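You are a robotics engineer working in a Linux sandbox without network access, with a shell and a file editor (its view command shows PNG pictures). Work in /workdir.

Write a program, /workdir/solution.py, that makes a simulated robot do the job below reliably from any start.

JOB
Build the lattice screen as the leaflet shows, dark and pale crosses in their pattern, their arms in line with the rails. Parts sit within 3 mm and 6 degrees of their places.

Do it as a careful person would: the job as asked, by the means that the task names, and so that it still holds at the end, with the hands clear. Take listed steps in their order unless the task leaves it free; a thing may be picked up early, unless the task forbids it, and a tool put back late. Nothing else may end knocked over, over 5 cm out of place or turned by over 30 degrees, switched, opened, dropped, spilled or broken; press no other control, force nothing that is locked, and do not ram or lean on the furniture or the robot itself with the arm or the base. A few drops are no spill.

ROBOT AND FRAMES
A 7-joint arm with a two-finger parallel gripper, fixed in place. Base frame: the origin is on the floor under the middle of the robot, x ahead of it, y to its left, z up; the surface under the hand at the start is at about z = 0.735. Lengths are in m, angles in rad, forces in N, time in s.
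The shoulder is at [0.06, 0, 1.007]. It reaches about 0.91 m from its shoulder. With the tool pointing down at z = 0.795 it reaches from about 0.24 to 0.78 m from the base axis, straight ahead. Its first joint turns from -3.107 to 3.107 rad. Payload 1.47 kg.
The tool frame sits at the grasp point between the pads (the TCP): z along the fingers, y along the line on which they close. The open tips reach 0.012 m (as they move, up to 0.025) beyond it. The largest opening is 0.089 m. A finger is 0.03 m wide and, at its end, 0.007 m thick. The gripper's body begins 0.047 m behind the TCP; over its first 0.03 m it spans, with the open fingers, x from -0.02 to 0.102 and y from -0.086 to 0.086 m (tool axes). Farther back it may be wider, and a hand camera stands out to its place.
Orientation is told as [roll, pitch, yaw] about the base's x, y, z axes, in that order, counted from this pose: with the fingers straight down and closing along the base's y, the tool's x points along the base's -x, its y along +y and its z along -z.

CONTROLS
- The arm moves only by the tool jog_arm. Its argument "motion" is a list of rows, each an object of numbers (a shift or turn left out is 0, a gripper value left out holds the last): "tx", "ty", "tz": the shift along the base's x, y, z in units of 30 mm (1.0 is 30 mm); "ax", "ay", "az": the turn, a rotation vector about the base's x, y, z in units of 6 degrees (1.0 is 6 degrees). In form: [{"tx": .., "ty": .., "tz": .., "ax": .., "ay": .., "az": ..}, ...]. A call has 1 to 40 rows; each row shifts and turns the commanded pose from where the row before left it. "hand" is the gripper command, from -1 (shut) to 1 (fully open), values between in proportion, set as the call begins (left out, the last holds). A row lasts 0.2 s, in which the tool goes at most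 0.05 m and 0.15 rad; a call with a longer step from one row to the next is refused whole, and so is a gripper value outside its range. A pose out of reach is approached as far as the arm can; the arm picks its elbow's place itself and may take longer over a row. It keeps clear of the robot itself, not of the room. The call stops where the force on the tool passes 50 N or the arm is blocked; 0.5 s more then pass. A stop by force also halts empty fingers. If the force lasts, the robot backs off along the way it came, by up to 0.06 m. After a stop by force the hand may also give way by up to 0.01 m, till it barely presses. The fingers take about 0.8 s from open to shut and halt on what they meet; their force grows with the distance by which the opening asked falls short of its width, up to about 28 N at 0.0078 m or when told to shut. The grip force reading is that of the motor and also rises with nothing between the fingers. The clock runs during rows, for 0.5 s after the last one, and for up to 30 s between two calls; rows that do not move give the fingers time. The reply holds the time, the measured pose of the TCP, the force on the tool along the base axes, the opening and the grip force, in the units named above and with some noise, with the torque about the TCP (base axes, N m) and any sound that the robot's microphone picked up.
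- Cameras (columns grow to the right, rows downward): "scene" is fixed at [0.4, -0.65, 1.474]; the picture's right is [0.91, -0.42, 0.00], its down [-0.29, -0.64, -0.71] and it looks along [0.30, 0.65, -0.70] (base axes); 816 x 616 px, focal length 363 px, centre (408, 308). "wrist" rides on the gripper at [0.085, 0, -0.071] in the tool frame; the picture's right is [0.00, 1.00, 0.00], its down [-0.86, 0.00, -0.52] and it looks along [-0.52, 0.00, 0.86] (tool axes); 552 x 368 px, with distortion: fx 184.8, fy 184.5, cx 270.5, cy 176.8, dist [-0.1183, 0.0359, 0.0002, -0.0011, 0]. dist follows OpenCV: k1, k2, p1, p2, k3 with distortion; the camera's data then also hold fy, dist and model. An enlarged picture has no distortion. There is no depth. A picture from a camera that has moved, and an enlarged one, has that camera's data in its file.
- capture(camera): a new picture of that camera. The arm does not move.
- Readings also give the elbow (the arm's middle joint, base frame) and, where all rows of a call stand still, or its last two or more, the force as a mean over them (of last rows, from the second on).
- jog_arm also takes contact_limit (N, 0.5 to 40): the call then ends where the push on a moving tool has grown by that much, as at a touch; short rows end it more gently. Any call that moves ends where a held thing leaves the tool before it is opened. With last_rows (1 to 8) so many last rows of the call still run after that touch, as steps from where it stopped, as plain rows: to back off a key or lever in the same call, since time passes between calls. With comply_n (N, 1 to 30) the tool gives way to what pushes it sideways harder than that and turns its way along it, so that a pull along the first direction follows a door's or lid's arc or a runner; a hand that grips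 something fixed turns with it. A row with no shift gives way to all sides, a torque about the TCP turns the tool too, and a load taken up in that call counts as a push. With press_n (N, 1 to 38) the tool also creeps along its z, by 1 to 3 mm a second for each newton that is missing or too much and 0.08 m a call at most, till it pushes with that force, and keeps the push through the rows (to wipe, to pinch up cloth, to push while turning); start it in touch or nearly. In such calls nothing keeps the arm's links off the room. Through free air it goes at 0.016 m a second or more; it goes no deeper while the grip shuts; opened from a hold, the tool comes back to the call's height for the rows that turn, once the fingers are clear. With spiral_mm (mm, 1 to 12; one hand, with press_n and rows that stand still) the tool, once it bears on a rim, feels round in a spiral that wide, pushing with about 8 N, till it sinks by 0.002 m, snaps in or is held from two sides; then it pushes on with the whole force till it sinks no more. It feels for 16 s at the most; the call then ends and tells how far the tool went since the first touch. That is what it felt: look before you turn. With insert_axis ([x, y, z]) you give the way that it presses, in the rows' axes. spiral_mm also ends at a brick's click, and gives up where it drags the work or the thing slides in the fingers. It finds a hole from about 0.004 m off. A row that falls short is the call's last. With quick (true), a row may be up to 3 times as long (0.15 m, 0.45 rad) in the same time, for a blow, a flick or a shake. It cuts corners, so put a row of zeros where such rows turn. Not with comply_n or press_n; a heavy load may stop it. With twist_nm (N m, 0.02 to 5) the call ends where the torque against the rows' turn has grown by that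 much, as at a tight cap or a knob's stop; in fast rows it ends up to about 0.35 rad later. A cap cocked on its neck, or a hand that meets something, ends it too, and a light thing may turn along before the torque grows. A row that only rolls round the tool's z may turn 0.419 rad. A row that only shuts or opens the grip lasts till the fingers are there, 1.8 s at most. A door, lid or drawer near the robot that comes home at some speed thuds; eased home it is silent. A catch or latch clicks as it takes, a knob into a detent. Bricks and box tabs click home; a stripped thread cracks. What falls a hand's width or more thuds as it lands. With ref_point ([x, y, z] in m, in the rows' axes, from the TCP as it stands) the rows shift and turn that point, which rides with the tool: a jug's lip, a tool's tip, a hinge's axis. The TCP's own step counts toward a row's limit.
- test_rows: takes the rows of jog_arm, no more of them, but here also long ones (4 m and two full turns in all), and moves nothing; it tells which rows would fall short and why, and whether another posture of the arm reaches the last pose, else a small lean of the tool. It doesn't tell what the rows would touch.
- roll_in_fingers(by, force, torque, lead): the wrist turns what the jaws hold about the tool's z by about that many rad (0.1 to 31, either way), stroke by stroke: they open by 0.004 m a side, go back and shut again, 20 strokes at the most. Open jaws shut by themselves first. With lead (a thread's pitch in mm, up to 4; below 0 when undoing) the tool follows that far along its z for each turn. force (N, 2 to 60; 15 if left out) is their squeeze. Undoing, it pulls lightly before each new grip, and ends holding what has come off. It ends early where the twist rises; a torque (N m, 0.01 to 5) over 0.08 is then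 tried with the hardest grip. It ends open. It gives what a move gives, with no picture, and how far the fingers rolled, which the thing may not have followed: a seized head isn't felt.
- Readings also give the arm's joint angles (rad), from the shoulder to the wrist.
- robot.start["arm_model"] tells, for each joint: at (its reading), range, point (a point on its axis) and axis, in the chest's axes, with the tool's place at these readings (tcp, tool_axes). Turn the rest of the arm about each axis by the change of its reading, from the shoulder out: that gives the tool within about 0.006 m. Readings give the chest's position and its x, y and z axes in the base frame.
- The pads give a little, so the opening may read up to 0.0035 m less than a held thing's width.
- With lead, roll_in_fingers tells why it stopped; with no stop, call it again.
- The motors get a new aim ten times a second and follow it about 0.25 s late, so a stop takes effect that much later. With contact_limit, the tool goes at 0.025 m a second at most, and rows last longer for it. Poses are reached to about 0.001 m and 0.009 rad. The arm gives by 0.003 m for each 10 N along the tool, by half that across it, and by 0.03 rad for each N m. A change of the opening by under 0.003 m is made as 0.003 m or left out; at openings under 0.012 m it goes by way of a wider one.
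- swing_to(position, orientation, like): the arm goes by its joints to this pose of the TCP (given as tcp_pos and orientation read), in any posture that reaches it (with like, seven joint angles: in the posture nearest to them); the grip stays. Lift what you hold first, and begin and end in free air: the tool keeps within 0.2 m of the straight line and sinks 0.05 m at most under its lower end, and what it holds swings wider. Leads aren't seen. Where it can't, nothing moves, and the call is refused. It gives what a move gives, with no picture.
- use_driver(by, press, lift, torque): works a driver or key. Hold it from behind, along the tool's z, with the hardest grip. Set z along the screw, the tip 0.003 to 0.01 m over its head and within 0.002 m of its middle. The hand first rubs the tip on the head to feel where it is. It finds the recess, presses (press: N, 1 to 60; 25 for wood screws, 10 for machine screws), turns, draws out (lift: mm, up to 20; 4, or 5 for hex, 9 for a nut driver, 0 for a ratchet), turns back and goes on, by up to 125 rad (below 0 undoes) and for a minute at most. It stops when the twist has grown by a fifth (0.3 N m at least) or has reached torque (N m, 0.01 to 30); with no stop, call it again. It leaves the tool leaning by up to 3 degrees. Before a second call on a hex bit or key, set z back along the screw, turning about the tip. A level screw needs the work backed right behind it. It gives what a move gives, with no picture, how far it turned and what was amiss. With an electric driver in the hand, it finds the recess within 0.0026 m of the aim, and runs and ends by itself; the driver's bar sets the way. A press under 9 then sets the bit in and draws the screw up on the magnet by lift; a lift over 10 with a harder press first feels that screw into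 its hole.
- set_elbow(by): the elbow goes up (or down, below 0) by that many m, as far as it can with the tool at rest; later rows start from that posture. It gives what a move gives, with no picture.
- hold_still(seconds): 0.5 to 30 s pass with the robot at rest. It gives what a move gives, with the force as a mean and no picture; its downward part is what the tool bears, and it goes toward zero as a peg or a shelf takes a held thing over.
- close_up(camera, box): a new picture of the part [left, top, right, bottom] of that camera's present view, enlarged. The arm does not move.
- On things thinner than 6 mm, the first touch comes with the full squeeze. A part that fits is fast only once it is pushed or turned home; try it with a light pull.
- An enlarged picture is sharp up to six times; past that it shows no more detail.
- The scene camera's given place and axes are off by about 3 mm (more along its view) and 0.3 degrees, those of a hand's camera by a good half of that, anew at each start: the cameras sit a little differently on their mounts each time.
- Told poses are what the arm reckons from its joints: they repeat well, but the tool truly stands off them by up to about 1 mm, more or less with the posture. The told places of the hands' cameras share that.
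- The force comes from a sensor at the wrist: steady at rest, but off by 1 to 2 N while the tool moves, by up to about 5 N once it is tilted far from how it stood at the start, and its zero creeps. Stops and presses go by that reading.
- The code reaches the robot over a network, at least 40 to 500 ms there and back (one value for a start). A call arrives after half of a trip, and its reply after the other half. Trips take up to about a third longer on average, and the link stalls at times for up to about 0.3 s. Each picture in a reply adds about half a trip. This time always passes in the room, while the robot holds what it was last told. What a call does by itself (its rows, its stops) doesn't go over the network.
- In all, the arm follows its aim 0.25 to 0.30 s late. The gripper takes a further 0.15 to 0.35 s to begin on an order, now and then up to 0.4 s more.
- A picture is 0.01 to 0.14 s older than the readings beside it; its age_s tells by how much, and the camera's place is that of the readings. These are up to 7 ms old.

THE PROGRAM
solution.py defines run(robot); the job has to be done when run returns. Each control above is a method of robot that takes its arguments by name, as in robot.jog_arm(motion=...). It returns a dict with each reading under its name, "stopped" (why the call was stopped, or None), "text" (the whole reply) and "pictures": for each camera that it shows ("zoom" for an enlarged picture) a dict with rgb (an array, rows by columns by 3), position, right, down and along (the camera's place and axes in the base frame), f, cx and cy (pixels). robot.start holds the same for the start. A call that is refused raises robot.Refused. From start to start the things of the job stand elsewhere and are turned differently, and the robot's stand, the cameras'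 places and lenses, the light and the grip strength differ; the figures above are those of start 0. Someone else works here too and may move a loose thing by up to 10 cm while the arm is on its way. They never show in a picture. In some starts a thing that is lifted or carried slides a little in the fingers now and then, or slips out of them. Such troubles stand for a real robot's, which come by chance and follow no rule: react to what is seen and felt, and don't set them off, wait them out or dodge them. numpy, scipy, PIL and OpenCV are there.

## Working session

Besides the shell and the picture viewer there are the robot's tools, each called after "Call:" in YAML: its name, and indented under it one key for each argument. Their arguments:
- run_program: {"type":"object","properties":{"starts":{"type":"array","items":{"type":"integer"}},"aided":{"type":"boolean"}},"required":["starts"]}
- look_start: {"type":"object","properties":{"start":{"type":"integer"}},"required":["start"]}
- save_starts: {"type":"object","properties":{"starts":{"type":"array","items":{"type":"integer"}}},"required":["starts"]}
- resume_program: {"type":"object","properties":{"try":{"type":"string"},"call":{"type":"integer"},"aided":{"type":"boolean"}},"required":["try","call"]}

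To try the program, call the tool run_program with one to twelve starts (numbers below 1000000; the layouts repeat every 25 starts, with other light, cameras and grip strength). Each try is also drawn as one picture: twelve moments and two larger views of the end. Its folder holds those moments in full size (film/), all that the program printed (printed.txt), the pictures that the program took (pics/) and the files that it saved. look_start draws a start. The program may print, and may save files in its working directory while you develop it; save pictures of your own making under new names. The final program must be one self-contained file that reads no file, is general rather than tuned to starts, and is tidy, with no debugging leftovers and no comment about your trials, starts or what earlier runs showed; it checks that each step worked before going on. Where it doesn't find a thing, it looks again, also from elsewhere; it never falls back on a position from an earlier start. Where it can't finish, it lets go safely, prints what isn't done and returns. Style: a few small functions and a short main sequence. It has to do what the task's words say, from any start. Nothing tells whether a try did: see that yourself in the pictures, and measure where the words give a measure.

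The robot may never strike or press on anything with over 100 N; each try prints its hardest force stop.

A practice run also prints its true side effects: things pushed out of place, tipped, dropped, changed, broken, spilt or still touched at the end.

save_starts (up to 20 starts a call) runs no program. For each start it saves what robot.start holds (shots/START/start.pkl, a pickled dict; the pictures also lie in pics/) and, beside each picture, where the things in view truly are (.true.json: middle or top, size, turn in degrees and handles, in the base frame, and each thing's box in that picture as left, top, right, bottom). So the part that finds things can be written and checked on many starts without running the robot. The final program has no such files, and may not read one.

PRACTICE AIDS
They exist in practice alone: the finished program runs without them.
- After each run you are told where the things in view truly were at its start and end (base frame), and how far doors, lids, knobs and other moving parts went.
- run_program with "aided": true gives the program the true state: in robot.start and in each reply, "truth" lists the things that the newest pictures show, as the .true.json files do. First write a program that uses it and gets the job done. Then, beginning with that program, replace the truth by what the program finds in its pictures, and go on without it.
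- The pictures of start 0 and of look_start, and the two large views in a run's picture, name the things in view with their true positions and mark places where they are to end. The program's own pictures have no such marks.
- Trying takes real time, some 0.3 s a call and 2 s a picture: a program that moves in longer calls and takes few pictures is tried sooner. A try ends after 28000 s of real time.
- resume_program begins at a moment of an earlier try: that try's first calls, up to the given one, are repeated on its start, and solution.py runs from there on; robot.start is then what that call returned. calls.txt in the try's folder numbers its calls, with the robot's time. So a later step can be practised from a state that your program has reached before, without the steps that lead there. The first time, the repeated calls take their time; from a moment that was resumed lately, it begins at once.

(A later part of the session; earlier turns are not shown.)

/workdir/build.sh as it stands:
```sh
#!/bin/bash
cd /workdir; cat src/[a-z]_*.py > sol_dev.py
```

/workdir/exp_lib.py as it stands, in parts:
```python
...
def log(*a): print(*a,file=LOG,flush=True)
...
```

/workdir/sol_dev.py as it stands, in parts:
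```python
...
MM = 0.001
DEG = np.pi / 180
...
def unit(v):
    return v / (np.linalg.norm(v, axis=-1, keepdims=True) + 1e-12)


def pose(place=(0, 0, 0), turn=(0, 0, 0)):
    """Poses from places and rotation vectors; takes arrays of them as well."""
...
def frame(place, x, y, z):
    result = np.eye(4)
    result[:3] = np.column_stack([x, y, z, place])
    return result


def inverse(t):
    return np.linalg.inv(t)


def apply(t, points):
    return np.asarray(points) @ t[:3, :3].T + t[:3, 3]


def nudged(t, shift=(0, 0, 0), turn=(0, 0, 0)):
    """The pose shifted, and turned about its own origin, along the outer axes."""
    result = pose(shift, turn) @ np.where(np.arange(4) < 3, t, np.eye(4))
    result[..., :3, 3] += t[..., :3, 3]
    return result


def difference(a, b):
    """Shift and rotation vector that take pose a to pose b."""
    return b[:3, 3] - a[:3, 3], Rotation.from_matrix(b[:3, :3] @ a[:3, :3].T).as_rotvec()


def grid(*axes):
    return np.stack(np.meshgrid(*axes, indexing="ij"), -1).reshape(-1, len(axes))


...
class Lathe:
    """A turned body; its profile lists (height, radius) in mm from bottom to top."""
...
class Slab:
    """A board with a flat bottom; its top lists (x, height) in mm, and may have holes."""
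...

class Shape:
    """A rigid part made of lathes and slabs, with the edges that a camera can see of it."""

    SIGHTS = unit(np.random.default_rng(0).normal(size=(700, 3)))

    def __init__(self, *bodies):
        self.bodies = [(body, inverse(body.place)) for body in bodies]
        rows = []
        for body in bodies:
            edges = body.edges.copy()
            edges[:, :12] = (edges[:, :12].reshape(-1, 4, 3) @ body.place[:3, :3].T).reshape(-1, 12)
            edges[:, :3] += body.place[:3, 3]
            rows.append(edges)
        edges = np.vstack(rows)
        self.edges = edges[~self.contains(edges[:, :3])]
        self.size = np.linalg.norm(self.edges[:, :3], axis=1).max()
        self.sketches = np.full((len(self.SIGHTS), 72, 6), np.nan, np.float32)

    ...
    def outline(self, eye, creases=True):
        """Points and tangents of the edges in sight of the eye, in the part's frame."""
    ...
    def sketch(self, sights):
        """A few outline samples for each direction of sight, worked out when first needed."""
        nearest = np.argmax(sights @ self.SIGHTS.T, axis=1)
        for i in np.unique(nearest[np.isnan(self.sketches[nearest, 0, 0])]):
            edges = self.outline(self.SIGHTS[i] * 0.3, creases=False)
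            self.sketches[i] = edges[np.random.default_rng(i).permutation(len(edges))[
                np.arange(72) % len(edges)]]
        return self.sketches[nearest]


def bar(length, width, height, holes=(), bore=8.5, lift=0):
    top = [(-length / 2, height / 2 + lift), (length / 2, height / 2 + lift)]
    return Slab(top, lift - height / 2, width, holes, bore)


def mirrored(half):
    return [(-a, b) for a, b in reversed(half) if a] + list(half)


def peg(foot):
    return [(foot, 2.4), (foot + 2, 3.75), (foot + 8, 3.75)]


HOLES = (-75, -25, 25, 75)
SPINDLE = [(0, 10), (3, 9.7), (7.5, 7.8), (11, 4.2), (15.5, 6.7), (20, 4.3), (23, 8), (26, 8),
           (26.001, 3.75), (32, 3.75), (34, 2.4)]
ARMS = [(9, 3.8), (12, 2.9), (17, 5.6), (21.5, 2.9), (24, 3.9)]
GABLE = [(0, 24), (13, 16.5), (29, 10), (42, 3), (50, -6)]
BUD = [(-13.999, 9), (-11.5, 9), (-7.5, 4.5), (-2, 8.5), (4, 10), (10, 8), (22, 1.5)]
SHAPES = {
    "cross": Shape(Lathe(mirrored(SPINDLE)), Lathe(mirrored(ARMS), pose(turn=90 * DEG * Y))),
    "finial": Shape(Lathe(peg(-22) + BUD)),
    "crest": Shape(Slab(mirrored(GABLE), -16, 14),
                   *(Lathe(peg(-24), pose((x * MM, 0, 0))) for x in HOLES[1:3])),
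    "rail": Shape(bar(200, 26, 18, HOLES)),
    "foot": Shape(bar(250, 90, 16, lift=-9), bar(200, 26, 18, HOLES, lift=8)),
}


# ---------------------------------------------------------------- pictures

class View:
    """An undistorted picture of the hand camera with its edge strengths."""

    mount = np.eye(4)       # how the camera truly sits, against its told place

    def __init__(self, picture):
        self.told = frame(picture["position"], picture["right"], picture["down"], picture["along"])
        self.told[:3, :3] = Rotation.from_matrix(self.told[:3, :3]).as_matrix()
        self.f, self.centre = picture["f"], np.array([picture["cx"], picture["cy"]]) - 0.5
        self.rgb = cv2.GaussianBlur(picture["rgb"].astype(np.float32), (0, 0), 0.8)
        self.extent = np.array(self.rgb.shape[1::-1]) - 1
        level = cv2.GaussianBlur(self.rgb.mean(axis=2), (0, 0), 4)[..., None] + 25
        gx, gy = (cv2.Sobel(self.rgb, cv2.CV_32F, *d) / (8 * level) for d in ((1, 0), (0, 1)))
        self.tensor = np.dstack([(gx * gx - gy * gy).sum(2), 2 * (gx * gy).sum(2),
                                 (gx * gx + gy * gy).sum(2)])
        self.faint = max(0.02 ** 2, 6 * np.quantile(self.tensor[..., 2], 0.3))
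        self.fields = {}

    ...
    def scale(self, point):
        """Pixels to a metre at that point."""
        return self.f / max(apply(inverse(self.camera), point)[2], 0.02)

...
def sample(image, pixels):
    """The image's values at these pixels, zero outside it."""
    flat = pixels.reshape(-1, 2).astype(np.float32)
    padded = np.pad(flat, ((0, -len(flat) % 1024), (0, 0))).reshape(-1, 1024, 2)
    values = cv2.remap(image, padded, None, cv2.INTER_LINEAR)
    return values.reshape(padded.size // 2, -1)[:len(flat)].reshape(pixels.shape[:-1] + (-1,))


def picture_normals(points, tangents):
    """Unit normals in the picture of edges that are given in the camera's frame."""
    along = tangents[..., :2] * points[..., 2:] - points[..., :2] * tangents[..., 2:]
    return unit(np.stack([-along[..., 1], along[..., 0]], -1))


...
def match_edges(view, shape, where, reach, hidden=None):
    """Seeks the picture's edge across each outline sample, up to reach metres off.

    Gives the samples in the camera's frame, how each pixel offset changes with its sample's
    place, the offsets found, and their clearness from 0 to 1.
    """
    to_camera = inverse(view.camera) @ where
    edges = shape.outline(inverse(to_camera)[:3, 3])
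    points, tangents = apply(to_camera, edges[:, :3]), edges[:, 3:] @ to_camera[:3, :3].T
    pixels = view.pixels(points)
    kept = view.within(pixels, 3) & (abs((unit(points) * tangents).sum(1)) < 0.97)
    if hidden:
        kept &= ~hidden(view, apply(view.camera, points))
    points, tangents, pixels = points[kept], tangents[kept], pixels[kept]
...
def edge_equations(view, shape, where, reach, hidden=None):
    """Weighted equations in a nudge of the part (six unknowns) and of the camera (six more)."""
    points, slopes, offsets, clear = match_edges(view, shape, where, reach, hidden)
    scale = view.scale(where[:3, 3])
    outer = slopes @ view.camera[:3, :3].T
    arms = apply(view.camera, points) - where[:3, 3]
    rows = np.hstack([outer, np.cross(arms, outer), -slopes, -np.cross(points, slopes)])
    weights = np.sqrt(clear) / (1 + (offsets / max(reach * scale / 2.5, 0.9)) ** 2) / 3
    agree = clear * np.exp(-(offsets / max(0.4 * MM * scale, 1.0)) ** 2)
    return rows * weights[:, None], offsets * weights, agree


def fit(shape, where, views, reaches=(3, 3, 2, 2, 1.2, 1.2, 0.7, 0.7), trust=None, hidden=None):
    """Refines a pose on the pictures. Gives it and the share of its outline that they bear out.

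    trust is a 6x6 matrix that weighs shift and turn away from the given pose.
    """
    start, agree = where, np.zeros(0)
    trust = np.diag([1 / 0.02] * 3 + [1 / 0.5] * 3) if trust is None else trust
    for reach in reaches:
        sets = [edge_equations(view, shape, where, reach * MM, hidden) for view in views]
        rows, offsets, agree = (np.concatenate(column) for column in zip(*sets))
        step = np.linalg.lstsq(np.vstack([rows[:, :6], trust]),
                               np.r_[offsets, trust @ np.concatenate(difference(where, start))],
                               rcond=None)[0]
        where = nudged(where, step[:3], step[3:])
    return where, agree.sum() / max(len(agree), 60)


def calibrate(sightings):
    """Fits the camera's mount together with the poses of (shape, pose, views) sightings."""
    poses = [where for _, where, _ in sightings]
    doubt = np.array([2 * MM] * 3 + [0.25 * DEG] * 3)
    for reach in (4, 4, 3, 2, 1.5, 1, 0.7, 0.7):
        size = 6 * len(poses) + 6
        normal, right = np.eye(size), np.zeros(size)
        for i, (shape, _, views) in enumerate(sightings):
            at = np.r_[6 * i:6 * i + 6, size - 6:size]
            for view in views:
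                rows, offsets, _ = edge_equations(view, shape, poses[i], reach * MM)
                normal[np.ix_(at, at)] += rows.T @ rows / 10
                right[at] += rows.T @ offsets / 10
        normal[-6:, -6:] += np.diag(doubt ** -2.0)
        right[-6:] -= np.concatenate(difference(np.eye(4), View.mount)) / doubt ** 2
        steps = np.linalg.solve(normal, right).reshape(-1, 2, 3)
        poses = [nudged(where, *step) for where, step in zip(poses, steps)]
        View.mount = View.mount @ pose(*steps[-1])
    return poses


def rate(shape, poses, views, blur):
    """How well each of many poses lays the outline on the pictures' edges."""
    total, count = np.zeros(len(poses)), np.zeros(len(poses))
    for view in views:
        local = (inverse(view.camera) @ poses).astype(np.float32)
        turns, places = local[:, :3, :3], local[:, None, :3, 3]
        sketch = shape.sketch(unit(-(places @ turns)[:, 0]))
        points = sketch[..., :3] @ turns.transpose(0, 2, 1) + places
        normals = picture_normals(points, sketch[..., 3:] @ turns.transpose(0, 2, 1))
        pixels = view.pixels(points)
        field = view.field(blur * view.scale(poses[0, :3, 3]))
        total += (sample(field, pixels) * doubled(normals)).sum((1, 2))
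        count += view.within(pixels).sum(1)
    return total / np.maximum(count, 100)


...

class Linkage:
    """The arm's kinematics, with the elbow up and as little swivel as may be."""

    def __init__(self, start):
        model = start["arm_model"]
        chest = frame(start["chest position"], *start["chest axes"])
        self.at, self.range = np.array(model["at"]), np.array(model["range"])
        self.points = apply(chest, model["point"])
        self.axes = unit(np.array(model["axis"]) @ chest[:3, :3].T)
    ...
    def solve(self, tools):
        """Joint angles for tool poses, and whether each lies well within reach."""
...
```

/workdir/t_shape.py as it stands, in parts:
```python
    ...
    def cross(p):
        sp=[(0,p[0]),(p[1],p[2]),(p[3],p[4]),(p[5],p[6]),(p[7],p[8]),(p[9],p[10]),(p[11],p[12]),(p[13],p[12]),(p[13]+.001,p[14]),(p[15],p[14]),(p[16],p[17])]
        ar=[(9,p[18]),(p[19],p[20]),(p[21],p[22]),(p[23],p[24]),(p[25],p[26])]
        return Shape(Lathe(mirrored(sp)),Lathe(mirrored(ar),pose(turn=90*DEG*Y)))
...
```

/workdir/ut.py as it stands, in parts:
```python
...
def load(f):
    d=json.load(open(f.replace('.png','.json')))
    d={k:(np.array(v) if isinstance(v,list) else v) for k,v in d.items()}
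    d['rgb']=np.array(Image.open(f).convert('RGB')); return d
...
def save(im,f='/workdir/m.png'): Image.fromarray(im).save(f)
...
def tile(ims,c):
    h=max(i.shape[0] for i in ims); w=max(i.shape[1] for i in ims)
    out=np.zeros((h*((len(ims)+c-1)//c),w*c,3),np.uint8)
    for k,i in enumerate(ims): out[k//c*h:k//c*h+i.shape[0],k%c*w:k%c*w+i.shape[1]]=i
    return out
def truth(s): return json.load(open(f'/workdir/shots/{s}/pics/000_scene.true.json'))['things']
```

View /workdir/m.png

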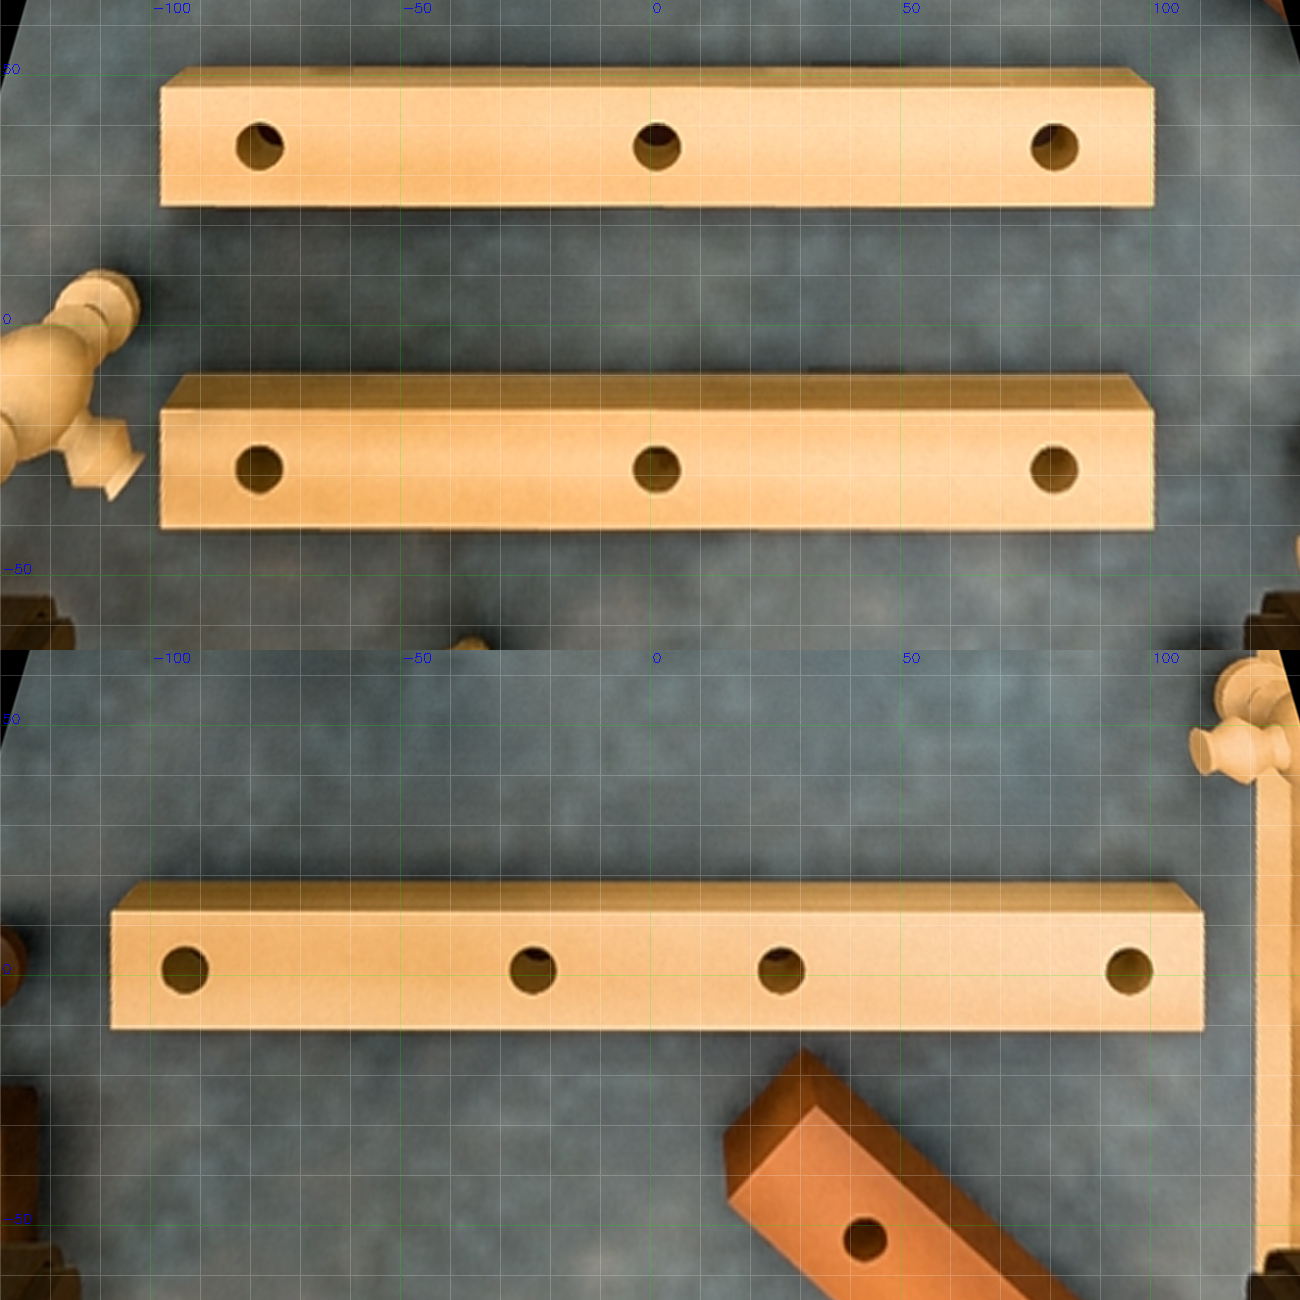

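```bash
cd /workdir
python3 - <<'E'
s=open('src/a_geometry.py').read()
a=s.index("def peg(foot)")
s=s[:a]+'''def peg(foot):
    return [(foot, 2.6), (foot + 2, 3.95), (foot + 8, 3.95)]


SPINDLE = [(0, 10.15), (3.6, 9.8), (7.8, 7.7), (11, 4.05), (15.5, 6.9), (20, 4.35), (23, 8), (26, 8),
           (26.001, 3.95), (32, 3.95), (34, 2.6)]
ARMS = [(9, 4), (12, 2.9), (17, 5.7), (21.5, 2.9), (24, 3.9)]
GABLE = [(0, 24), (12.5, 16.2), (27.6, 9.7), (41.5, 3.2), (50, -6.2)]
BUD = [(-13.999, 9), (-11.5, 9), (-7.5, 4.5), (-2, 8.5), (4, 10), (10, 8), (22, 1.5)]
HOLES = {"rail": (-75, -25, 25, 75), "rack": (-80, 0, 80), "long rack": (-95, -25, 25, 95)}
SHAPES = {
    "cross": Shape(Lathe(mirrored(SPINDLE)), Lathe(mirrored(ARMS), pose(turn=90 * DEG * Y))),
    "finial": Shape(Lathe(peg(-22) + BUD)),
    "crest": Shape(Slab(mirrored(GABLE), -16, 14),
                   *(Lathe(peg(-24), pose((x * MM, 0, 0))) for x in (-25, 25))),
    "rail": Shape(bar(200, 26, 18, HOLES["rail"])),
    "rack": Shape(bar(200, 24, 12, HOLES["rack"], 9.5)),
    "long rack": Shape(bar(220, 24, 12, HOLES["long rack"], 9.5)),
    "foot": Shape(bar(248, 88.5, 15, lift=-16.5), bar(200, 26, 18, HOLES["rail"])),
}
'''
s=s.replace("class Shape:","class Shape:")
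s+='''

# ---------------------------------------------------------------- hand

DOWN = frame((0, 0, 0), -X, Y, -Z)
WRIST_CAMERA = frame((0.085, 0, -0.071), Y, (-0.856, 0, -0.517), (-0.517, 0, 0.856))


def fingertip(gap):
    """How far the fingers reach beyond the grasp point at this opening."""
    return np.sqrt(0.055 ** 2 - (gap / 2 - 0.009) ** 2) - 0.030


def hand_boxes(gap):
    """Boxes that enclose the hand, as low and high bounds along the tool's axes."""
    g, t = gap / 2 / MM, fingertip(gap) / MM
    finger = [(-15, 15, g, g + 7, t - 14, t), (-15, 15, g, g + 12, t - 40, t - 12),
              (-12, 12, g, g + 22, t - 52, t - 34), (-12, 12, g, g + 35, t - 72, t - 48),
              (-12, 12, 30, max(g + 42, 72), -100, -47)]
    other = [(x0, x1, -y1, -y0, z0, z1) for x0, x1, y0, y1, z0, z1 in finger]
    body = [(-24, 24, -56, 56, -90, -47), (-42, 42, -52, 52, -190, -85), (-62, -30, -25, 25, -150, -85)]
    camera = [(68, 104, -16, 16, -100, -60), (30, 85, -7, 7, -135, -80)]
    return np.reshape(finger + other + body + camera, (-1, 3, 2)) * MM
'''
open('src/a_geometry.py','w').write(s)
s=open('src/c_arm.py').read()
a=s.index("DOWN ="); b=s.index("class Linkage")
open('src/c_arm.py','w').write(s[:a]+s[b:])
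E
cat > src/b_vision.py <<'E'


# ---------------------------------------------------------------- pictures

def sample(image, pixels):
    """The image's values at these pixels, zero outside it."""
    flat = pixels.reshape(-1, 2).astype(np.float32)
    padded = np.pad(flat, ((0, -len(flat) % 1024 or 1024), (0, 0))).reshape(-1, 1024, 2)
    values = cv2.remap(image, padded, None, cv2.INTER_LINEAR).reshape(padded.size // 2, -1)
    return values[:len(flat)].reshape(pixels.shape[:-1] + values.shape[1:])


class View:
    """An undistorted picture of the hand camera with its edge strengths."""

    mount = np.eye(4)       # how the camera truly sits, against its told place

    def __init__(self, rgb, told, f, centre, free):
        """free tells for each pixel how far ahead of the camera the hand blocks the sight."""
        self.told, self.f, self.centre, self.free = told, f, centre, free.astype(np.float32)
        self.rgb = cv2.GaussianBlur(rgb.astype(np.float32), (0, 0), 0.8)
        level = cv2.GaussianBlur(self.rgb.mean(axis=2), (0, 0), 4)[..., None] + 25
        gx, gy = (cv2.Sobel(self.rgb, cv2.CV_32F, *d) / (8 * level) for d in ((1, 0), (0, 1)))
        self.tensor = np.dstack([(gx * gx - gy * gy).sum(2), 2 * (gx * gy).sum(2),
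                                 (gx * gx + gy * gy).sum(2)])
        self.faint = max(0.015 ** 2, 6 * np.quantile(self.tensor[..., 2], 0.3))
        self.fields = {}

    @classmethod
    def taken(cls, picture, gap):
        told = frame(picture["position"], picture["right"], picture["down"], picture["along"])
        told[:3, :3] = Rotation.from_matrix(told[:3, :3]).as_matrix()
        f, centre = picture["f"], np.array([picture["cx"], picture["cy"]]) - 0.5
        height, width = picture["rgb"].shape[:2]
        pixels = grid(np.arange(1.5, height, 4), np.arange(1.5, width, 4))[:, ::-1]
        rays = np.c_[(pixels - centre) / f, np.ones(len(pixels))] @ WRIST_CAMERA[:3, :3].T + 1e-9
        walls = hand_boxes(gap)[:-2] + np.array([-MM, MM]) - WRIST_CAMERA[:3, 3, None]
        hits = walls / rays[:, None, :, None]
        enter, leave = hits.min(axis=3).max(axis=2), hits.max(axis=3).min(axis=2)
        free = np.where((enter < leave) & (enter > 0), enter, 9).min(axis=1).reshape(-1, (width + 2) // 4)
        free = cv2.resize(free, (width, height), interpolation=cv2.INTER_NEAREST)
        free[:3] = free[-3:] = free[:, :3] = free[:, -3:] = 0
        return cls(picture["rgb"], told, f, centre, cv2.erode(free, np.ones((3, 3))))

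    def plumb(self, height, step):
        """The same sight by a camera that looks straight down, with pixels of step metres there."""
        eye = self.camera[:3, 3]
        upright = frame(eye, X, -Y, -Z)
        f, half = (eye[2] - height) / step, int(1.4 * (eye[2] - height) / step)
        offsets = (grid(*[np.arange(2 * half)] * 2)[:, ::-1] - half).reshape(2 * half, -1, 2)
        pixels = self.project(apply(upright, np.dstack([offsets / f, np.ones(offsets.shape[:2])])))
        free = sample(self.free, pixels) * (np.linalg.norm(offsets, axis=2) < half)
        x, y, w, h = cv2.boundingRect((free > 1).astype(np.uint8))
        part = np.s_[y:y + h, x:x + w]
        rgb = cv2.remap(self.rgb, pixels[part].astype(np.float32), None, cv2.INTER_LINEAR,
                        borderMode=cv2.BORDER_REPLICATE)
        view = View(rgb, upright @ inverse(View.mount), f, half - np.array([x, y]), free[part])
        view.faint = self.faint * step * self.f / (eye[2] - height)
        return view

    @property
    def camera(self):
        return self.told @ View.mount

    def pixels(self, local):
        return self.centre + self.f * local[..., :2] / np.maximum(local[..., 2:], 1e-3)

    def project(self, points):
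        return self.pixels(apply(inverse(self.camera), points))

    def sees(self, points):
        local = apply(inverse(self.camera), points)
        return sample(self.free, self.pixels(local))[..., 0] > np.maximum(local[..., 2], 0.01)

    def scale(self, point):
        """Pixels to a metre at that point."""
        return self.f / max(apply(inverse(self.camera), point)[2], 0.02)

    def field(self, blur):
        """Doubled edge directions spread over blur pixels, and whether the sight is free."""
        blur = 1.3 ** round(np.log(max(blur, 0.6)) / np.log(1.3))
        if blur not in self.fields:
            free = (self.free[..., None] > 1).astype(np.float32)
            directions = self.tensor[..., :2] / (self.tensor[..., 2:] + self.faint) * free
            spread = cv2.GaussianBlur(directions, (0, 0), blur) * np.hypot(1, blur / 1.6)
            self.fields[blur] = np.dstack([spread * free, free]).astype(np.float32)
        return self.fields[blur]


def picture_normals(points, tangents):
    """Unit normals in the picture of edges that are given in the camera's frame."""
    along = tangents[..., :2] * points[..., 2:] - points[..., :2] * tangents[..., 2:]
    return unit(np.stack([-along[..., 1], along[..., 0]], -1))


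def doubled(normals):
    x, y = normals[..., 0], normals[..., 1]
    return np.stack([x * x - y * y, 2 * x * y], -1)


def match_edges(view, shape, where, reach):
    """Seeks the picture's edge across each outline sample, up to reach metres off.

    Gives the samples in the camera's frame, how each pixel offset changes with its sample's
    place, the offsets found, and their clearness from 0 to 1.
    """
    to_camera = inverse(view.camera) @ where
    edges = shape.outline(inverse(to_camera)[:3, 3])
    points, tangents = apply(to_camera, edges[:, :3]), edges[:, 3:] @ to_camera[:3, :3].T
    kept = view.sees(apply(where, edges[:, :3])) & (abs((unit(points) * tangents).sum(1)) < 0.97)
    points, tangents = points[kept], tangents[kept]
    normals = picture_normals(points, tangents)
    span = max(reach * view.scale(where[:3, 3]), 2.5)
    steps = np.arange(-np.ceil(span), np.ceil(span) + 0.1, 0.5)
    found = sample(view.tensor, view.pixels(points)[:, None] + normals[:, None] * steps[:, None])
    aligned = (found[..., :2] * doubled(normals)[:, None]).sum(-1)
    strength = np.maximum(aligned - 0.6 * found[..., 2], 0) / 0.4
    peak = (strength[:, 1:-1] >= strength[:, :-2]) & (strength[:, 1:-1] > strength[:, 2:])
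    clear = strength[:, 1:-1] / (strength[:, 1:-1] + view.faint) * peak
    best = np.argmax(clear * strength[:, 1:-1] ** 0.1 * np.exp(-(steps[1:-1] / span) ** 2), axis=1)
    rows = np.arange(len(points))
    left, middle, right = (np.sqrt(strength[rows, best + k]) for k in range(3))
    between = np.clip((left - right) / (left - 2 * middle + right - 1e-9) / 2, -0.5, 0.5)
    slopes = np.c_[normals, -(normals * points[:, :2]).sum(1) / points[:, 2]] * view.f / points[:, 2:]
    return points, slopes, steps[best + 1] + between / 2, clear[rows, best]


def edge_equations(view, shape, where, reach):
    """Weighted equations in a nudge of the part (six unknowns) and of the camera (six more)."""
    points, slopes, offsets, clear = match_edges(view, shape, where, reach)
    scale = view.scale(where[:3, 3])
    outer = slopes @ view.camera[:3, :3].T
    arms = apply(view.camera, points) - where[:3, 3]
    rows = np.hstack([outer, np.cross(arms, outer), -slopes, -np.cross(points, slopes)])
    weights = np.sqrt(clear) / (1 + (offsets / max(reach * scale / 2.5, 0.9)) ** 2) / 3
    agree = clear * np.exp(-(offsets / max(0.4 * MM * scale, 1.0)) ** 2)
    return rows * weights[:, None], offsets * weights, agree


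def fit(shape, where, views, reaches=(3, 2, 2, 1.2, 1.2, 0.7, 0.7), trust=None):
    """Refines a pose on the pictures. Gives it and the share of its outline that they bear out.

    trust is a 6x6 matrix that weighs shift and turn away from the given pose.
    """
    start, agree = where, np.zeros(0)
    trust = np.diag([1 / 0.02] * 3 + [1 / 0.5] * 3) if trust is None else trust
    for reach in reaches:
        sets = [edge_equations(view, shape, where, reach * MM) for view in views]
        rows, offsets, agree = (np.concatenate(column) for column in zip(*sets))
        step = np.linalg.lstsq(np.vstack([rows[:, :6], trust]),
                               np.r_[offsets, trust @ np.concatenate(difference(where, start))],
                               rcond=None)[0]
        where = nudged(where, step[:3], step[3:])
    return where, agree.sum() / max(len(agree), 100)


def calibrate(sightings):
    """Fits the camera's mount together with the poses of (shape, pose, views) sightings."""
    poses = [where for _, where, _ in sightings]
    doubt = np.array([2 * MM] * 3 + [0.25 * DEG] * 3)
    for reach in (4, 4, 3, 2, 1.5, 1, 0.7, 0.7):
        size = 6 * len(poses) + 6
        normal, right = np.eye(size), np.zeros(size)
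        for i, (shape, _, views) in enumerate(sightings):
            at = np.r_[6 * i:6 * i + 6, size - 6:size]
            for view in views:
                rows, offsets, _ = edge_equations(view, shape, poses[i], reach * MM)
                normal[np.ix_(at, at)] += rows.T @ rows / 10
                right[at] += rows.T @ offsets / 10
        normal[-6:, -6:] += np.diag(doubt ** -2.0)
        right[-6:] -= np.concatenate(difference(np.eye(4), View.mount)) / doubt ** 2
        steps = np.linalg.solve(normal, right).reshape(-1, 2, 3)
        poses = [nudged(where, *step) for where, step in zip(poses, steps)]
        View.mount = View.mount @ pose(*steps[-1])
    return poses


def sketched(view, shape, poses):
    """Pixels and doubled normals of the shape's sketch in each of many poses."""
    local = (inverse(view.camera) @ poses).astype(np.float32)
    turns, places = local[:, :3, :3], local[:, None, :3, 3]
    sketch = shape.sketch(unit(-(places @ turns)[:, 0]))
    points = sketch[..., :3] @ turns.transpose(0, 2, 1) + places
    normals = picture_normals(points, sketch[..., 3:] @ turns.transpose(0, 2, 1))
    return view.pixels(points), doubled(normals)


def rate(shape, poses, views, blur):
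    """How well each of many poses lays the outline on the pictures' edges."""
    total, count = np.zeros(len(poses)), np.zeros(len(poses))
    for view in views:
        pixels, normals = sketched(view, shape, poses)
        found = sample(view.field(blur * view.scale(poses[0, :3, 3])), pixels)
        total += (found[..., :2] * normals).sum((1, 2))
        count += found[..., 2].sum(1)
    return total / np.maximum(count, 0.6 * Shape.SAMPLES * min(len(views), 2))


def climb(shape, where, views, shift, turn, blurs=(2.5, 2, 1.5, 1.2)):
    """Moves a rough pose uphill by random trials of shrinking spread; gives it and its rating."""
    random = np.random.default_rng(0)
    for round_, blur in enumerate(blurs):
        trials = random.normal(size=(2, 120, 3)) * random.random((2, 120, 1)) * 0.7 ** round_
        trials[:, 0] = 0
        poses = nudged(where, trials[0] * shift, trials[1] * turn)
        ratings = rate(shape, poses, views, blur * MM)
        where = poses[ratings.argmax()]
    return where, ratings.max()
E
python3 - <<'E'
s=open('/workdir/src/a_geometry.py').read()
s=s.replace("""size=(700, 3)))
""","""size=(700, 3)))
    SAMPLES = 72
""").replace("len(self.SIGHTS), 72, 6","len(self.SIGHTS), self.SAMPLES, 6").replace("np.arange(72)","np.arange(self.SAMPLES)")
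s=s.replace("result = pose(shift, turn) @ np.where(np.arange(4) < 3, t, np.eye(4))","result = pose(shift, turn) @ np.where(np.arange(4) < 3, t, np.eye(4))")
open('/workdir/src/a_geometry.py','w').write(s)
E
cat > src/d_find.py <<'E'


# ---------------------------------------------------------------- finding things

TABLE, MAT = 0.735, 0.744
LYING = pose(turn=90 * DEG * X)
# How things may rest: kind, lean, height of the middle in mm, and the turns to try in degrees.
RESTS = [("cross", np.eye(4), 34, range(0, 180, 22)), ("cross", LYING, 10, range(0, 180, 10)),
         ("finial", np.eye(4), 22, [0]), ("finial", LYING, 10, range(0, 360, 15)),
         ("crest", np.eye(4), 24, range(0, 180, 6)), ("crest", LYING, 7, range(0, 360, 8)),
         ("rail", np.eye(4), 9, range(0, 180, 3)), ("rail", LYING, 13, range(0, 180, 3)),
         ("rack", np.eye(4), 6, range(0, 180, 3)), ("long rack", np.eye(4), 6, range(0, 180, 3)),
         ("foot", np.eye(4), 25, range(0, 180, 3))]


def scan(view, rests, wanted):
    """Slides sketches of resting things over one picture; gives (rating, kind, pose) of the best."""
    step, block, border = 1.5 * MM, 32, 110
    view = view.plumb(MAT + 0.02, step)
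    field = np.pad(view.field(1.3), ((border, border + block), (border, border + block), (0, 0)))
    angles = np.arange(16) * np.pi / 8
    answers = (field[..., :2] @ np.array([np.cos(angles), np.sin(angles)], np.float32)).transpose(2, 0, 1)
    answers = answers.reshape(16, -1, field.shape[1])
    phases = [[answers[:, i::2, j::2][:, :field.shape[0] // 2, :field.shape[1] // 2] for j in (0, 1)]
              for i in (0, 1)]
    windows = np.lib.stride_tricks.sliding_window_view(np.array(phases), (block // 2,) * 2, axis=(3, 4))
    eye, found = view.camera[:3, 3], []
    for kind, lean, height, turns in rests:
        leans = pose(turn=np.outer(turns, Z) * DEG) @ lean
        depth = eye[2] - MAT - height * MM
        for corner in grid(*(np.arange(0, size, block) for size in view.free.shape[::-1])):
            middle = apply(view.camera, np.r_[(corner + block / 2 - view.centre) / view.f, 1] * depth)
            if not wanted(middle) or view.free[corner[1]:corner[1] + block, corner[0]:corner[0] + block].max() < 1:
                continue
            pixels, normals = sketched(view, SHAPES[kind], nudged(leans, middle))
            x, y = np.clip(np.round(pixels - block / 2 + border).astype(int), 0,
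                           np.array(field.shape[1::-1]) - block - 2).transpose(2, 0, 1)
            bins = np.round(np.arctan2(normals[..., 1], normals[..., 0]) * 8 / np.pi).astype(int) % 16
            ratings = windows[y % 2, x % 2, bins, y // 2, x // 2].mean(axis=1)
            k, row, column = np.unravel_index(ratings.argmax(), ratings.shape)
            shift = np.array([2 * column - block / 2, block / 2 - 2 * row, 0]) * depth / view.f
            found.append((ratings.max(), kind, nudged(leans[k], middle + shift), eye))
    return found
E
./build.sh; cat > t_scan.py <<'E'
import sol_dev as S, ut, glob, numpy as np, sys, time
from sol_dev import *
s=int(sys.argv[1]); fs=sorted(glob.glob(f'runs/005_start{s}/pics/*_zoom.png'))[:-1]
t=time.time(); V=[View.taken(ut.load(f),0.0887) for f in fs]; print(len(V),time.time()-t,V[3].f,[round(v.faint**.5,3) for v in V[:6]])
tr=ut.truth(s); allf=[]
for v in V:
    t=time.time(); allf+=scan(v,RESTS[:-1],lambda p:True); print(round(time.time()-t,1),end=' ')
print()
for T in tr:
    k=T['name'].split()[-1]
    c=[f[0] for f in allf if f[1]==k and np.linalg.norm(f[2][:2,3]-T['centre'][:2])<0.015]
    print(T['name'],T['centre'],T['tilt'],np.round(sorted(c)[::-1][:5],2))
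for k in SHAPES:
    c=[(f[0],f[2][:2,3].round(2).tolist()) for f in allf if f[1]==k and all(np.linalg.norm(f[2][:2,3]-T['centre'][:2])>0.03 for T in tr)]
    c.sort(reverse=True); print(k,[(round(float(a),2),b) for a,b in c[:6]],[round(float(c[i][0]),2) for i in (20,50,100) if len(c)>i])
im=V[9].plumb(0.764,0.0015); a=np.clip(V[9].rgb,0,255)*np.where(V[9].free>1,1,0.3)[...,None]
ut.save(ut.tile([a.astype(np.uint8),im.rgb.astype(np.uint8),(np.linalg.norm(im.field(1.3)[...,:2],axis=2)[...,None]*[200,200,200]).clip(0,255).astype(np.uint8)],3))
E
python3 t_scan.py 0
```

```text
31 3.0104267597198486 396.8 [np.float32(0.032), np.float32(0.026), np.float32(0.027), np.float32(0.043), np.float32(0.04), np.float32(0.042)]Traceback (most recent call last):
  File "/workdir/t_scan.py", line 7, in <module>
    t=time.time(); allf+=scan(v,RESTS[:-1],lambda p:True); print(round(time.time()-t,1),end=' ')
                         ~~~~^^^^^^^^^^^^^^^^^^^^^^^^^^^^
  File "/workdir/sol_dev.py", line 504, in scan
    view = view.plumb(MAT + 0.02, step)
  File "/workdir/sol_dev.py", line 286, in plumb
    rgb = cv2.remap(self.rgb, pixels[part].astype(np.float32), None, cv2.INTER_LINEAR,
                    borderMode=cv2.BORDER_REPLICATE)
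cv2.error: OpenCV(4.12.0) /io/opencv/modules/imgproc/src/imgwarp.cpp:1703: error: (-215:Assertion failed) !_map1.empty() in function 'remap'
```

```bash
cd /workdir; ls runs/005_start0/pics | grep png | tr '\n' ' '; python3 - <<'E'
import ut,glob
for f in sorted(glob.glob('runs/005_start0/pics/*_zoom.png'))[:5]+sorted(glob.glob('runs/005_start0/pics/*_zoom.png'))[-3:]:
    c=ut.load(f); print(f[-12:],c['position'],c['along'],c['f'],c['cx'],c['cy'],c['rgb'].shape)
E
ls runs/005_start0; tail -42 runs/005_start0/solution.py 2>/dev/null
```

```text
000_scene.png 000_wrist.png 003_wrist.png 004_zoom.png 008_zoom.png 009_zoom.png 013_zoom.png 014_zoom.png 017_zoom.png 018_zoom.png 022_zoom.png 023_zoom.png 027_zoom.png 028_zoom.png 031_zoom.png 032_zoom.png 036_zoom.png 037_zoom.png 042_zoom.png 043_zoom.png 046_zoom.png 047_zoom.png 051_zoom.png 052_zoom.png 055_zoom.png 056_zoom.png 060_zoom.png 061_zoom.png 065_zoom.png 066_zoom.png 069_zoom.png 070_zoom.png 075_wrist.png 076_zoom.png 077_zoom.png 078_zoom.png 004_zoom.png [0.2591 0.3787 1.0708] [ 0.3687 -0.3645 -0.8551] 517.2 58.5 346.2 (372, 552, 3)
008_zoom.png [-0.0374  0.6755  1.0724] [ 0.3625 -0.3631 -0.8584] 397.5 274.5 287.1 (372, 552, 3)
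009_zoom.png [-0.0374  0.6755  1.0724] [ 0.3624 -0.3632 -0.8584] 391.4 0.7 279.0 (372, 552, 3)
013_zoom.png [0.0683 0.5712 1.0713] [ 0.3648 -0.3692 -0.8547] 396.8 274.3 287.7 (372, 552, 3)
014_zoom.png [0.0683 0.5712 1.0713] [ 0.3648 -0.3692 -0.8547] 390.3 0.7 279.2 (372, 552, 3)
076_zoom.png [0.271  0.1967 1.0383] [ 0.2017  0.7512 -0.6285] 770.2 562.3 86.9 (372, 552, 3)
077_zoom.png [0.271  0.1967 1.0383] [ 0.2017  0.7512 -0.6285] 672.6 581.0 -72.5 (372, 552, 3)
078_zoom.png [ 0.4   -0.65   1.474] [ 0.2982  0.6487 -0.7002] 2224.1 1079.8 981.9 (616, 816, 3)
calls.txt
film
film.png
pics
printed.txt
solution.py
        p0,Rc=pose(s.r)
        d=np.array(p)-p0; w=Rot.from_matrix(R@Rc.T).as_rotvec()
        n=min(40,int(max(np.linalg.norm(d)/step,np.linalg.norm(w)/0.14))+1)
        row=dict(zip(['tx','ty','tz','ax','ay','az'],map(float,np.r_[d/n/0.03,w/n/np.radians(6)])))
        s.r=r=s.robot.jog_arm(motion=[row]*n,**kw)
        s.say('go',np.round(p,4),yaw,pitch)
        return r
    def say(s,*a):
        r=s.r; print(*a,'|',r['clock'],r['tcp_pos'],r['orientation'],'F',r['force'],'T',r['torque'],'gap',r['finger_gap'],r['grip_force'],r['joint angles'],r['stopped'],{k:v for k,v in r.items() if k in('sound','heard')})
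    def hand(s,h,n=5):
        s.r=s.robot.jog_arm(motion=[{}]*n,hand=h); s.say('hand',h)
    def zoom(s,P,size):
        p,R=pose(s.r); C=p+R@[0.085,0,-0.071]; v=R.T@(np.array(P)-C)
        x,y,z=v[1],v@[-0.856,0,-0.517],v@[-0.517,0,0.856]
        x,y=x/z,y/z; q=x*x+y*y; k=1-0.1183*q+0.0359*q*q
        u,w=270.5+184.8*x*k,176.8+184.5*y*k; half=184.8*size/z
        return s.robot.close_up(camera='wrist',box=[float(a) for a in (max(0,u-half*1.5),max(0,w-half),min(552,u+half*1.5),min(368,w+half))])['pictures']['zoom']
    def szoom(s,P,size):
        c=s.robot.start['pictures']['scene']; v=np.array(P)-c['position']; z=v@c['along']
        u,w=c['cx']+c['f']*(v@c['right'])/z,c['cy']+c['f']*(v@c['down'])/z; half=c['f']*size/z
        return s.robot.close_up(camera='scene',box=[float(a) for a in (max(0,u-half*1.32),max(0,w-half),min(816,u+half*1.32),min(616,w+half))])['pictures']['zoom']
    def cap(s): return s.robot.capture(camera='wrist')['pictures']['wrist']
B={0.3302:(0,.571),0.0855:(0,.671),0.3437:(0,.521),0.0558:(-.1,.621),0.1067:(-.05,.621),0.3717:(0,.521),0.4547:(.05,.671),0.2704:(-.05,.621),0.1972:(-.17,.571),0.3521:(0,.621),0.4455:(0,.571),0.1222:(-.1,.571)}
U=np.array([1,-1,0])/2**.5; V=np.array([1,1,0])/2**.5
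def run(robot):
    a=A(robot)
    k=min(B,key=lambda k:abs(k-robot.start['tcp_pos'][0])); b=U*B[k][0]+V*B[k][1]
    def W(u,v,z): return b+U*u+V*v+[0,0,z]
    a.go(W(0,-0.12,1.0),-45); a.hand(1,2); a.cap()
    a.zoom(W(0,0,0.76),0.1)
    for yaw,sg,us in ((-45,1,[-0.42,-0.27,-0.12,0.03,0.18,0.33,0.45]),(-225,-1,[0.42,0.27,0.12,-0.03,-0.18,-0.33,-0.45])):
        if sg<0: a.go(W(0.42,-0.12,1.0),-135)
        for u in us:
            a.go(W(u,-0.12,1.0),yaw); a.hand(1,2)
            a.zoom(W(u+sg*0.02,-0.12,0.75),0.14)
            a.zoom(W(u+sg*0.02,0.10,0.75),0.14)
    a.go(W(0,-0.12,1.0),-225)
    a.go(W(0,-0.15,1.0),-285,-20); a.hand(1,2); a.cap()
    for u,v,z in ((0,0.17,0.80),(0,0.2,0.9)):
        try: a.zoom(W(u,v,z),0.1)
        except Exception as e: print(e)
    a.szoom(W(0,0.19,0.88),0.17)
```

```bash
cd /workdir; sed -i 's/\[:-1\]$/[:29]/' t_scan.py; python3 t_scan.py 0
```

```text
29 2.693769693374634 396.8 [np.float32(0.032), np.float32(0.026), np.float32(0.027), np.float32(0.043), np.float32(0.04), np.float32(0.042)]Traceback (most recent call last):
  File "/workdir/t_scan.py", line 7, in <module>
    t=time.time(); allf+=scan(v,RESTS[:-1],lambda p:True); print(round(time.time()-t,1),end=' ')
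                         ~~~~^^^^^^^^^^^^^^^^^^^^^^^^^^^^
  File "/workdir/sol_dev.py", line 504, in scan
    view = view.plumb(MAT + 0.02, step)
  File "/workdir/sol_dev.py", line 286, in plumb
    rgb = cv2.remap(self.rgb, pixels[part].astype(np.float32), None, cv2.INTER_LINEAR,
                    borderMode=cv2.BORDER_REPLICATE)
cv2.error: OpenCV(4.12.0) /io/opencv/modules/imgproc/src/imgwarp.cpp:1703: error: (-215:Assertion failed) !_map1.empty() in function 'remap'
```

View /workdir/m.png

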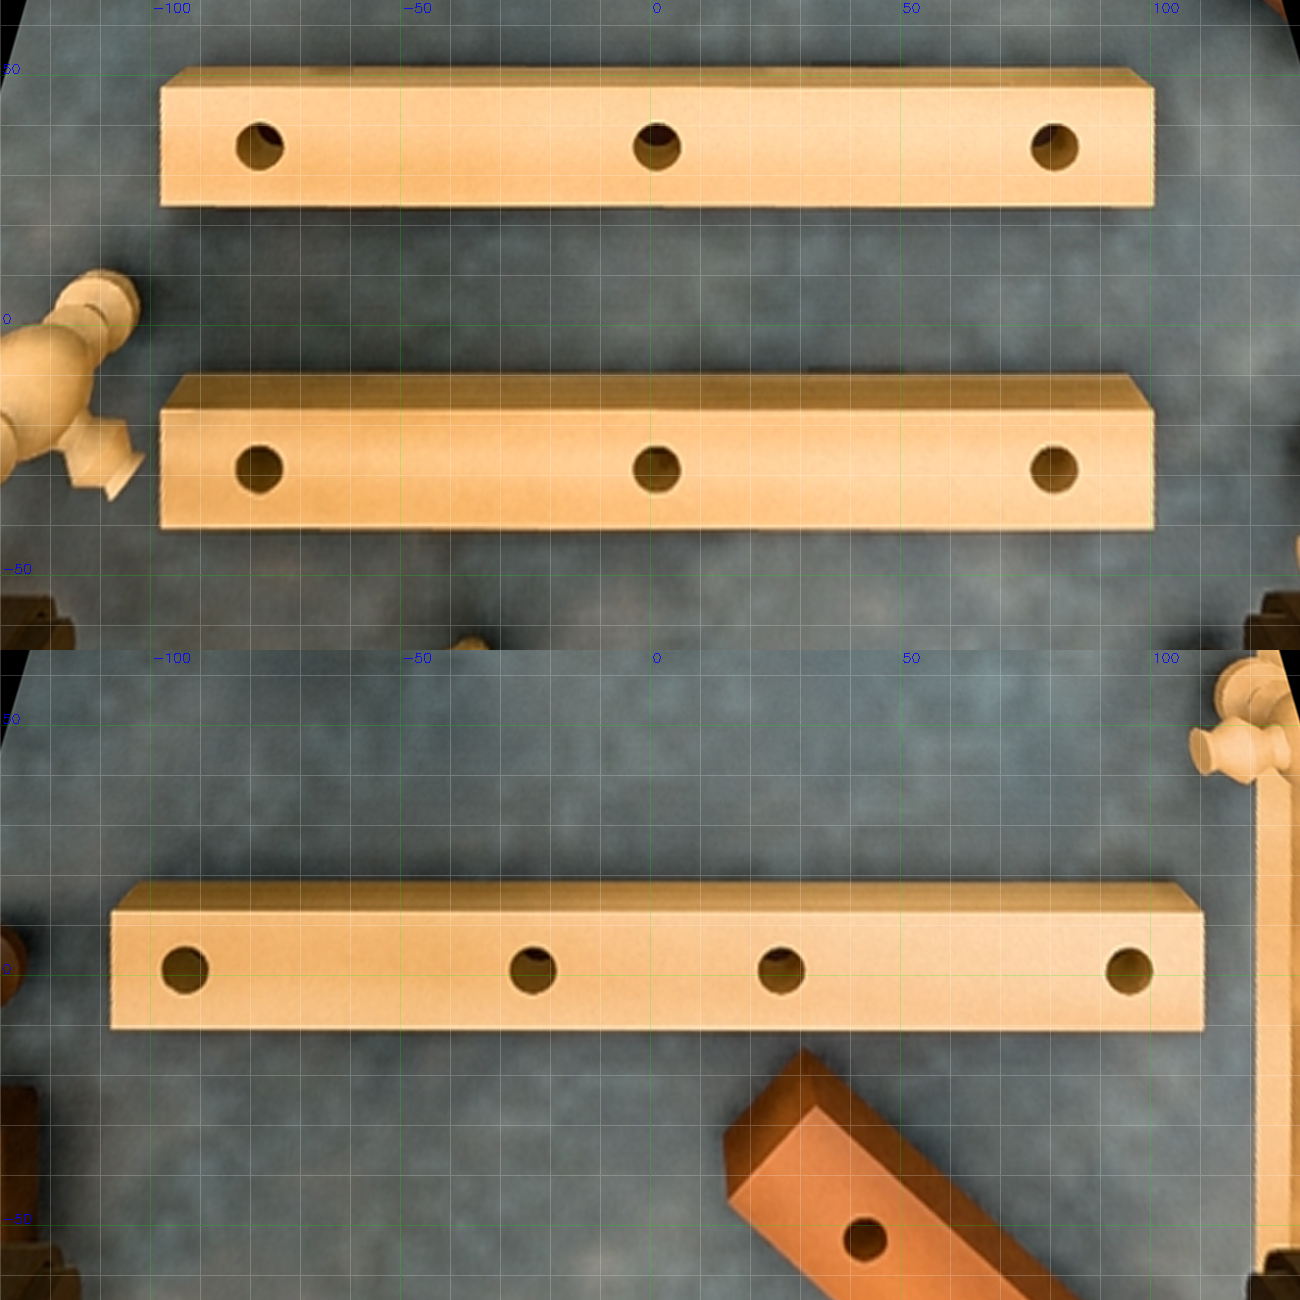

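```bash
cd /workdir; sed -i 's/free = sample(self.free, pixels) \* /free = sample(self.free, pixels)[..., 0] * /' src/b_vision.py; ./build.sh; rm -f m.png; python3 t_scan.py 0
```

```text
29 2.6282873153686523 396.8 [np.float32(0.032), np.float32(0.026), np.float32(0.027), np.float32(0.043), np.float32(0.04), np.float32(0.042)]
1.6 1.1 0.9 1.0 0.8 0.9 0.9 1.0 0.8 0.9 0.7 0.9 0.7 0.9 0.9 1.0 0.7 0.9 0.7 1.1 0.8 0.9 0.7 1.1 0.9 1.1 0.8 0.9 0.8 
dark turned cross [0.152, 0.474, 0.762] 86 [0.26 0.26 0.24 0.24 0.18]
pale turned cross [0.564, 0.031, 0.778] 0 [0.31 0.23 0.19 0.12]
pale turned cross [0.405, 0.234, 0.778] 0 [0.43 0.42 0.36 0.31 0.24]
dark turned cross [0.228, 0.461, 0.782] 0 [0.46 0.45 0.43 0.42 0.38]
lattice rail [0.213, 0.595, 0.753] 0 [0.92 0.9  0.89 0.89 0.88]
pale turned cross [0.759, 0.233, 0.778] 0 [0.39 0.38 0.31 0.26 0.24]
dark turned cross [0.032, 0.501, 0.778] 0 [0.4  0.32 0.27 0.22 0.2 ]
dark turned cross [0.346, 0.337, 0.778] 0 [0.51 0.42 0.42 0.39 0.39]
pale turned cross [0.334, 0.211, 0.778] 0 [0.42 0.35 0.28 0.28 0.19]
lattice rail [0.263, 0.645, 0.753] 0 [0.91 0.88 0.82 0.81 0.8 ]
dark turned cross [0.205, 0.361, 0.778] 0 [0.37 0.36 0.33 0.32 0.3 ]
pale turned cross [0.404, 0.127, 0.778] 0 [0.37 0.32 0.32 0.19 0.17]
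pale turned cross [0.301, 0.272, 0.778] 0 [0.43 0.43 0.43 0.38 0.31]
dark turned cross [0.073, 0.627, 0.778] 0 [0.38 0.37 0.36 0.36 0.33]
lattice rail [0.631, 0.142, 0.753] 0 [0.91 0.84 0.84 0.83 0.82]
arched crest [0.484, 0.453, 0.768] 0 [0.93 0.89 0.89 0.89 0.87]
cross [(0.53, [0.45, 0.46]), (0.5, [0.19, 0.48]), (0.49, [0.15, 0.54]), (0.49, [0.46, 0.47]), (0.48, [0.67, 0.39]), (0.48, [0.14, 0.55])] [0.42, 0.38, 0.35]
finial [(0.76, [0.53, 0.38]), (0.75, [0.51, 0.02]), (0.74, [0.51, 0.02]), (0.7, [0.51, 0.01]), (0.68, [0.51, 0.02]), (0.66, [0.54, 0.37])] [0.56, 0.49, 0.45]
crest [(0.9, [0.14, 0.55]), (0.9, [0.24, 0.56]), (0.88, [0.25, 0.56]), (0.86, [0.53, 0.16]), (0.84, [0.17, 0.63]), (0.83, [0.49, 0.11])] [0.79, 0.74, 0.71]
rail [(0.96, [0.51, 0.17]), (0.94, [0.51, 0.18]), (0.93, [0.51, 0.17]), (0.93, [0.47, 0.13]), (0.92, [0.17, 0.52]), (0.91, [0.51, 0.18])] [0.84, 0.76, 0.68]
rack [(1.0, [0.46, 0.13]), (0.99, [0.51, 0.18]), (0.99, [0.51, 0.18]), (0.98, [0.51, 0.18]), (0.94, [0.51, 0.18]), (0.92, [0.17, 0.52])] [0.78, 0.68, 0.61]
long rack [(0.94, [0.63, 0.28]), (0.92, [0.63, 0.28]), (0.83, [0.63, 0.28]), (0.8, [0.39, 0.42]), (0.8, [0.46, 0.14]), (0.79, [0.5, 0.19])] [0.72, 0.67, 0.58]
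foot [] []
```

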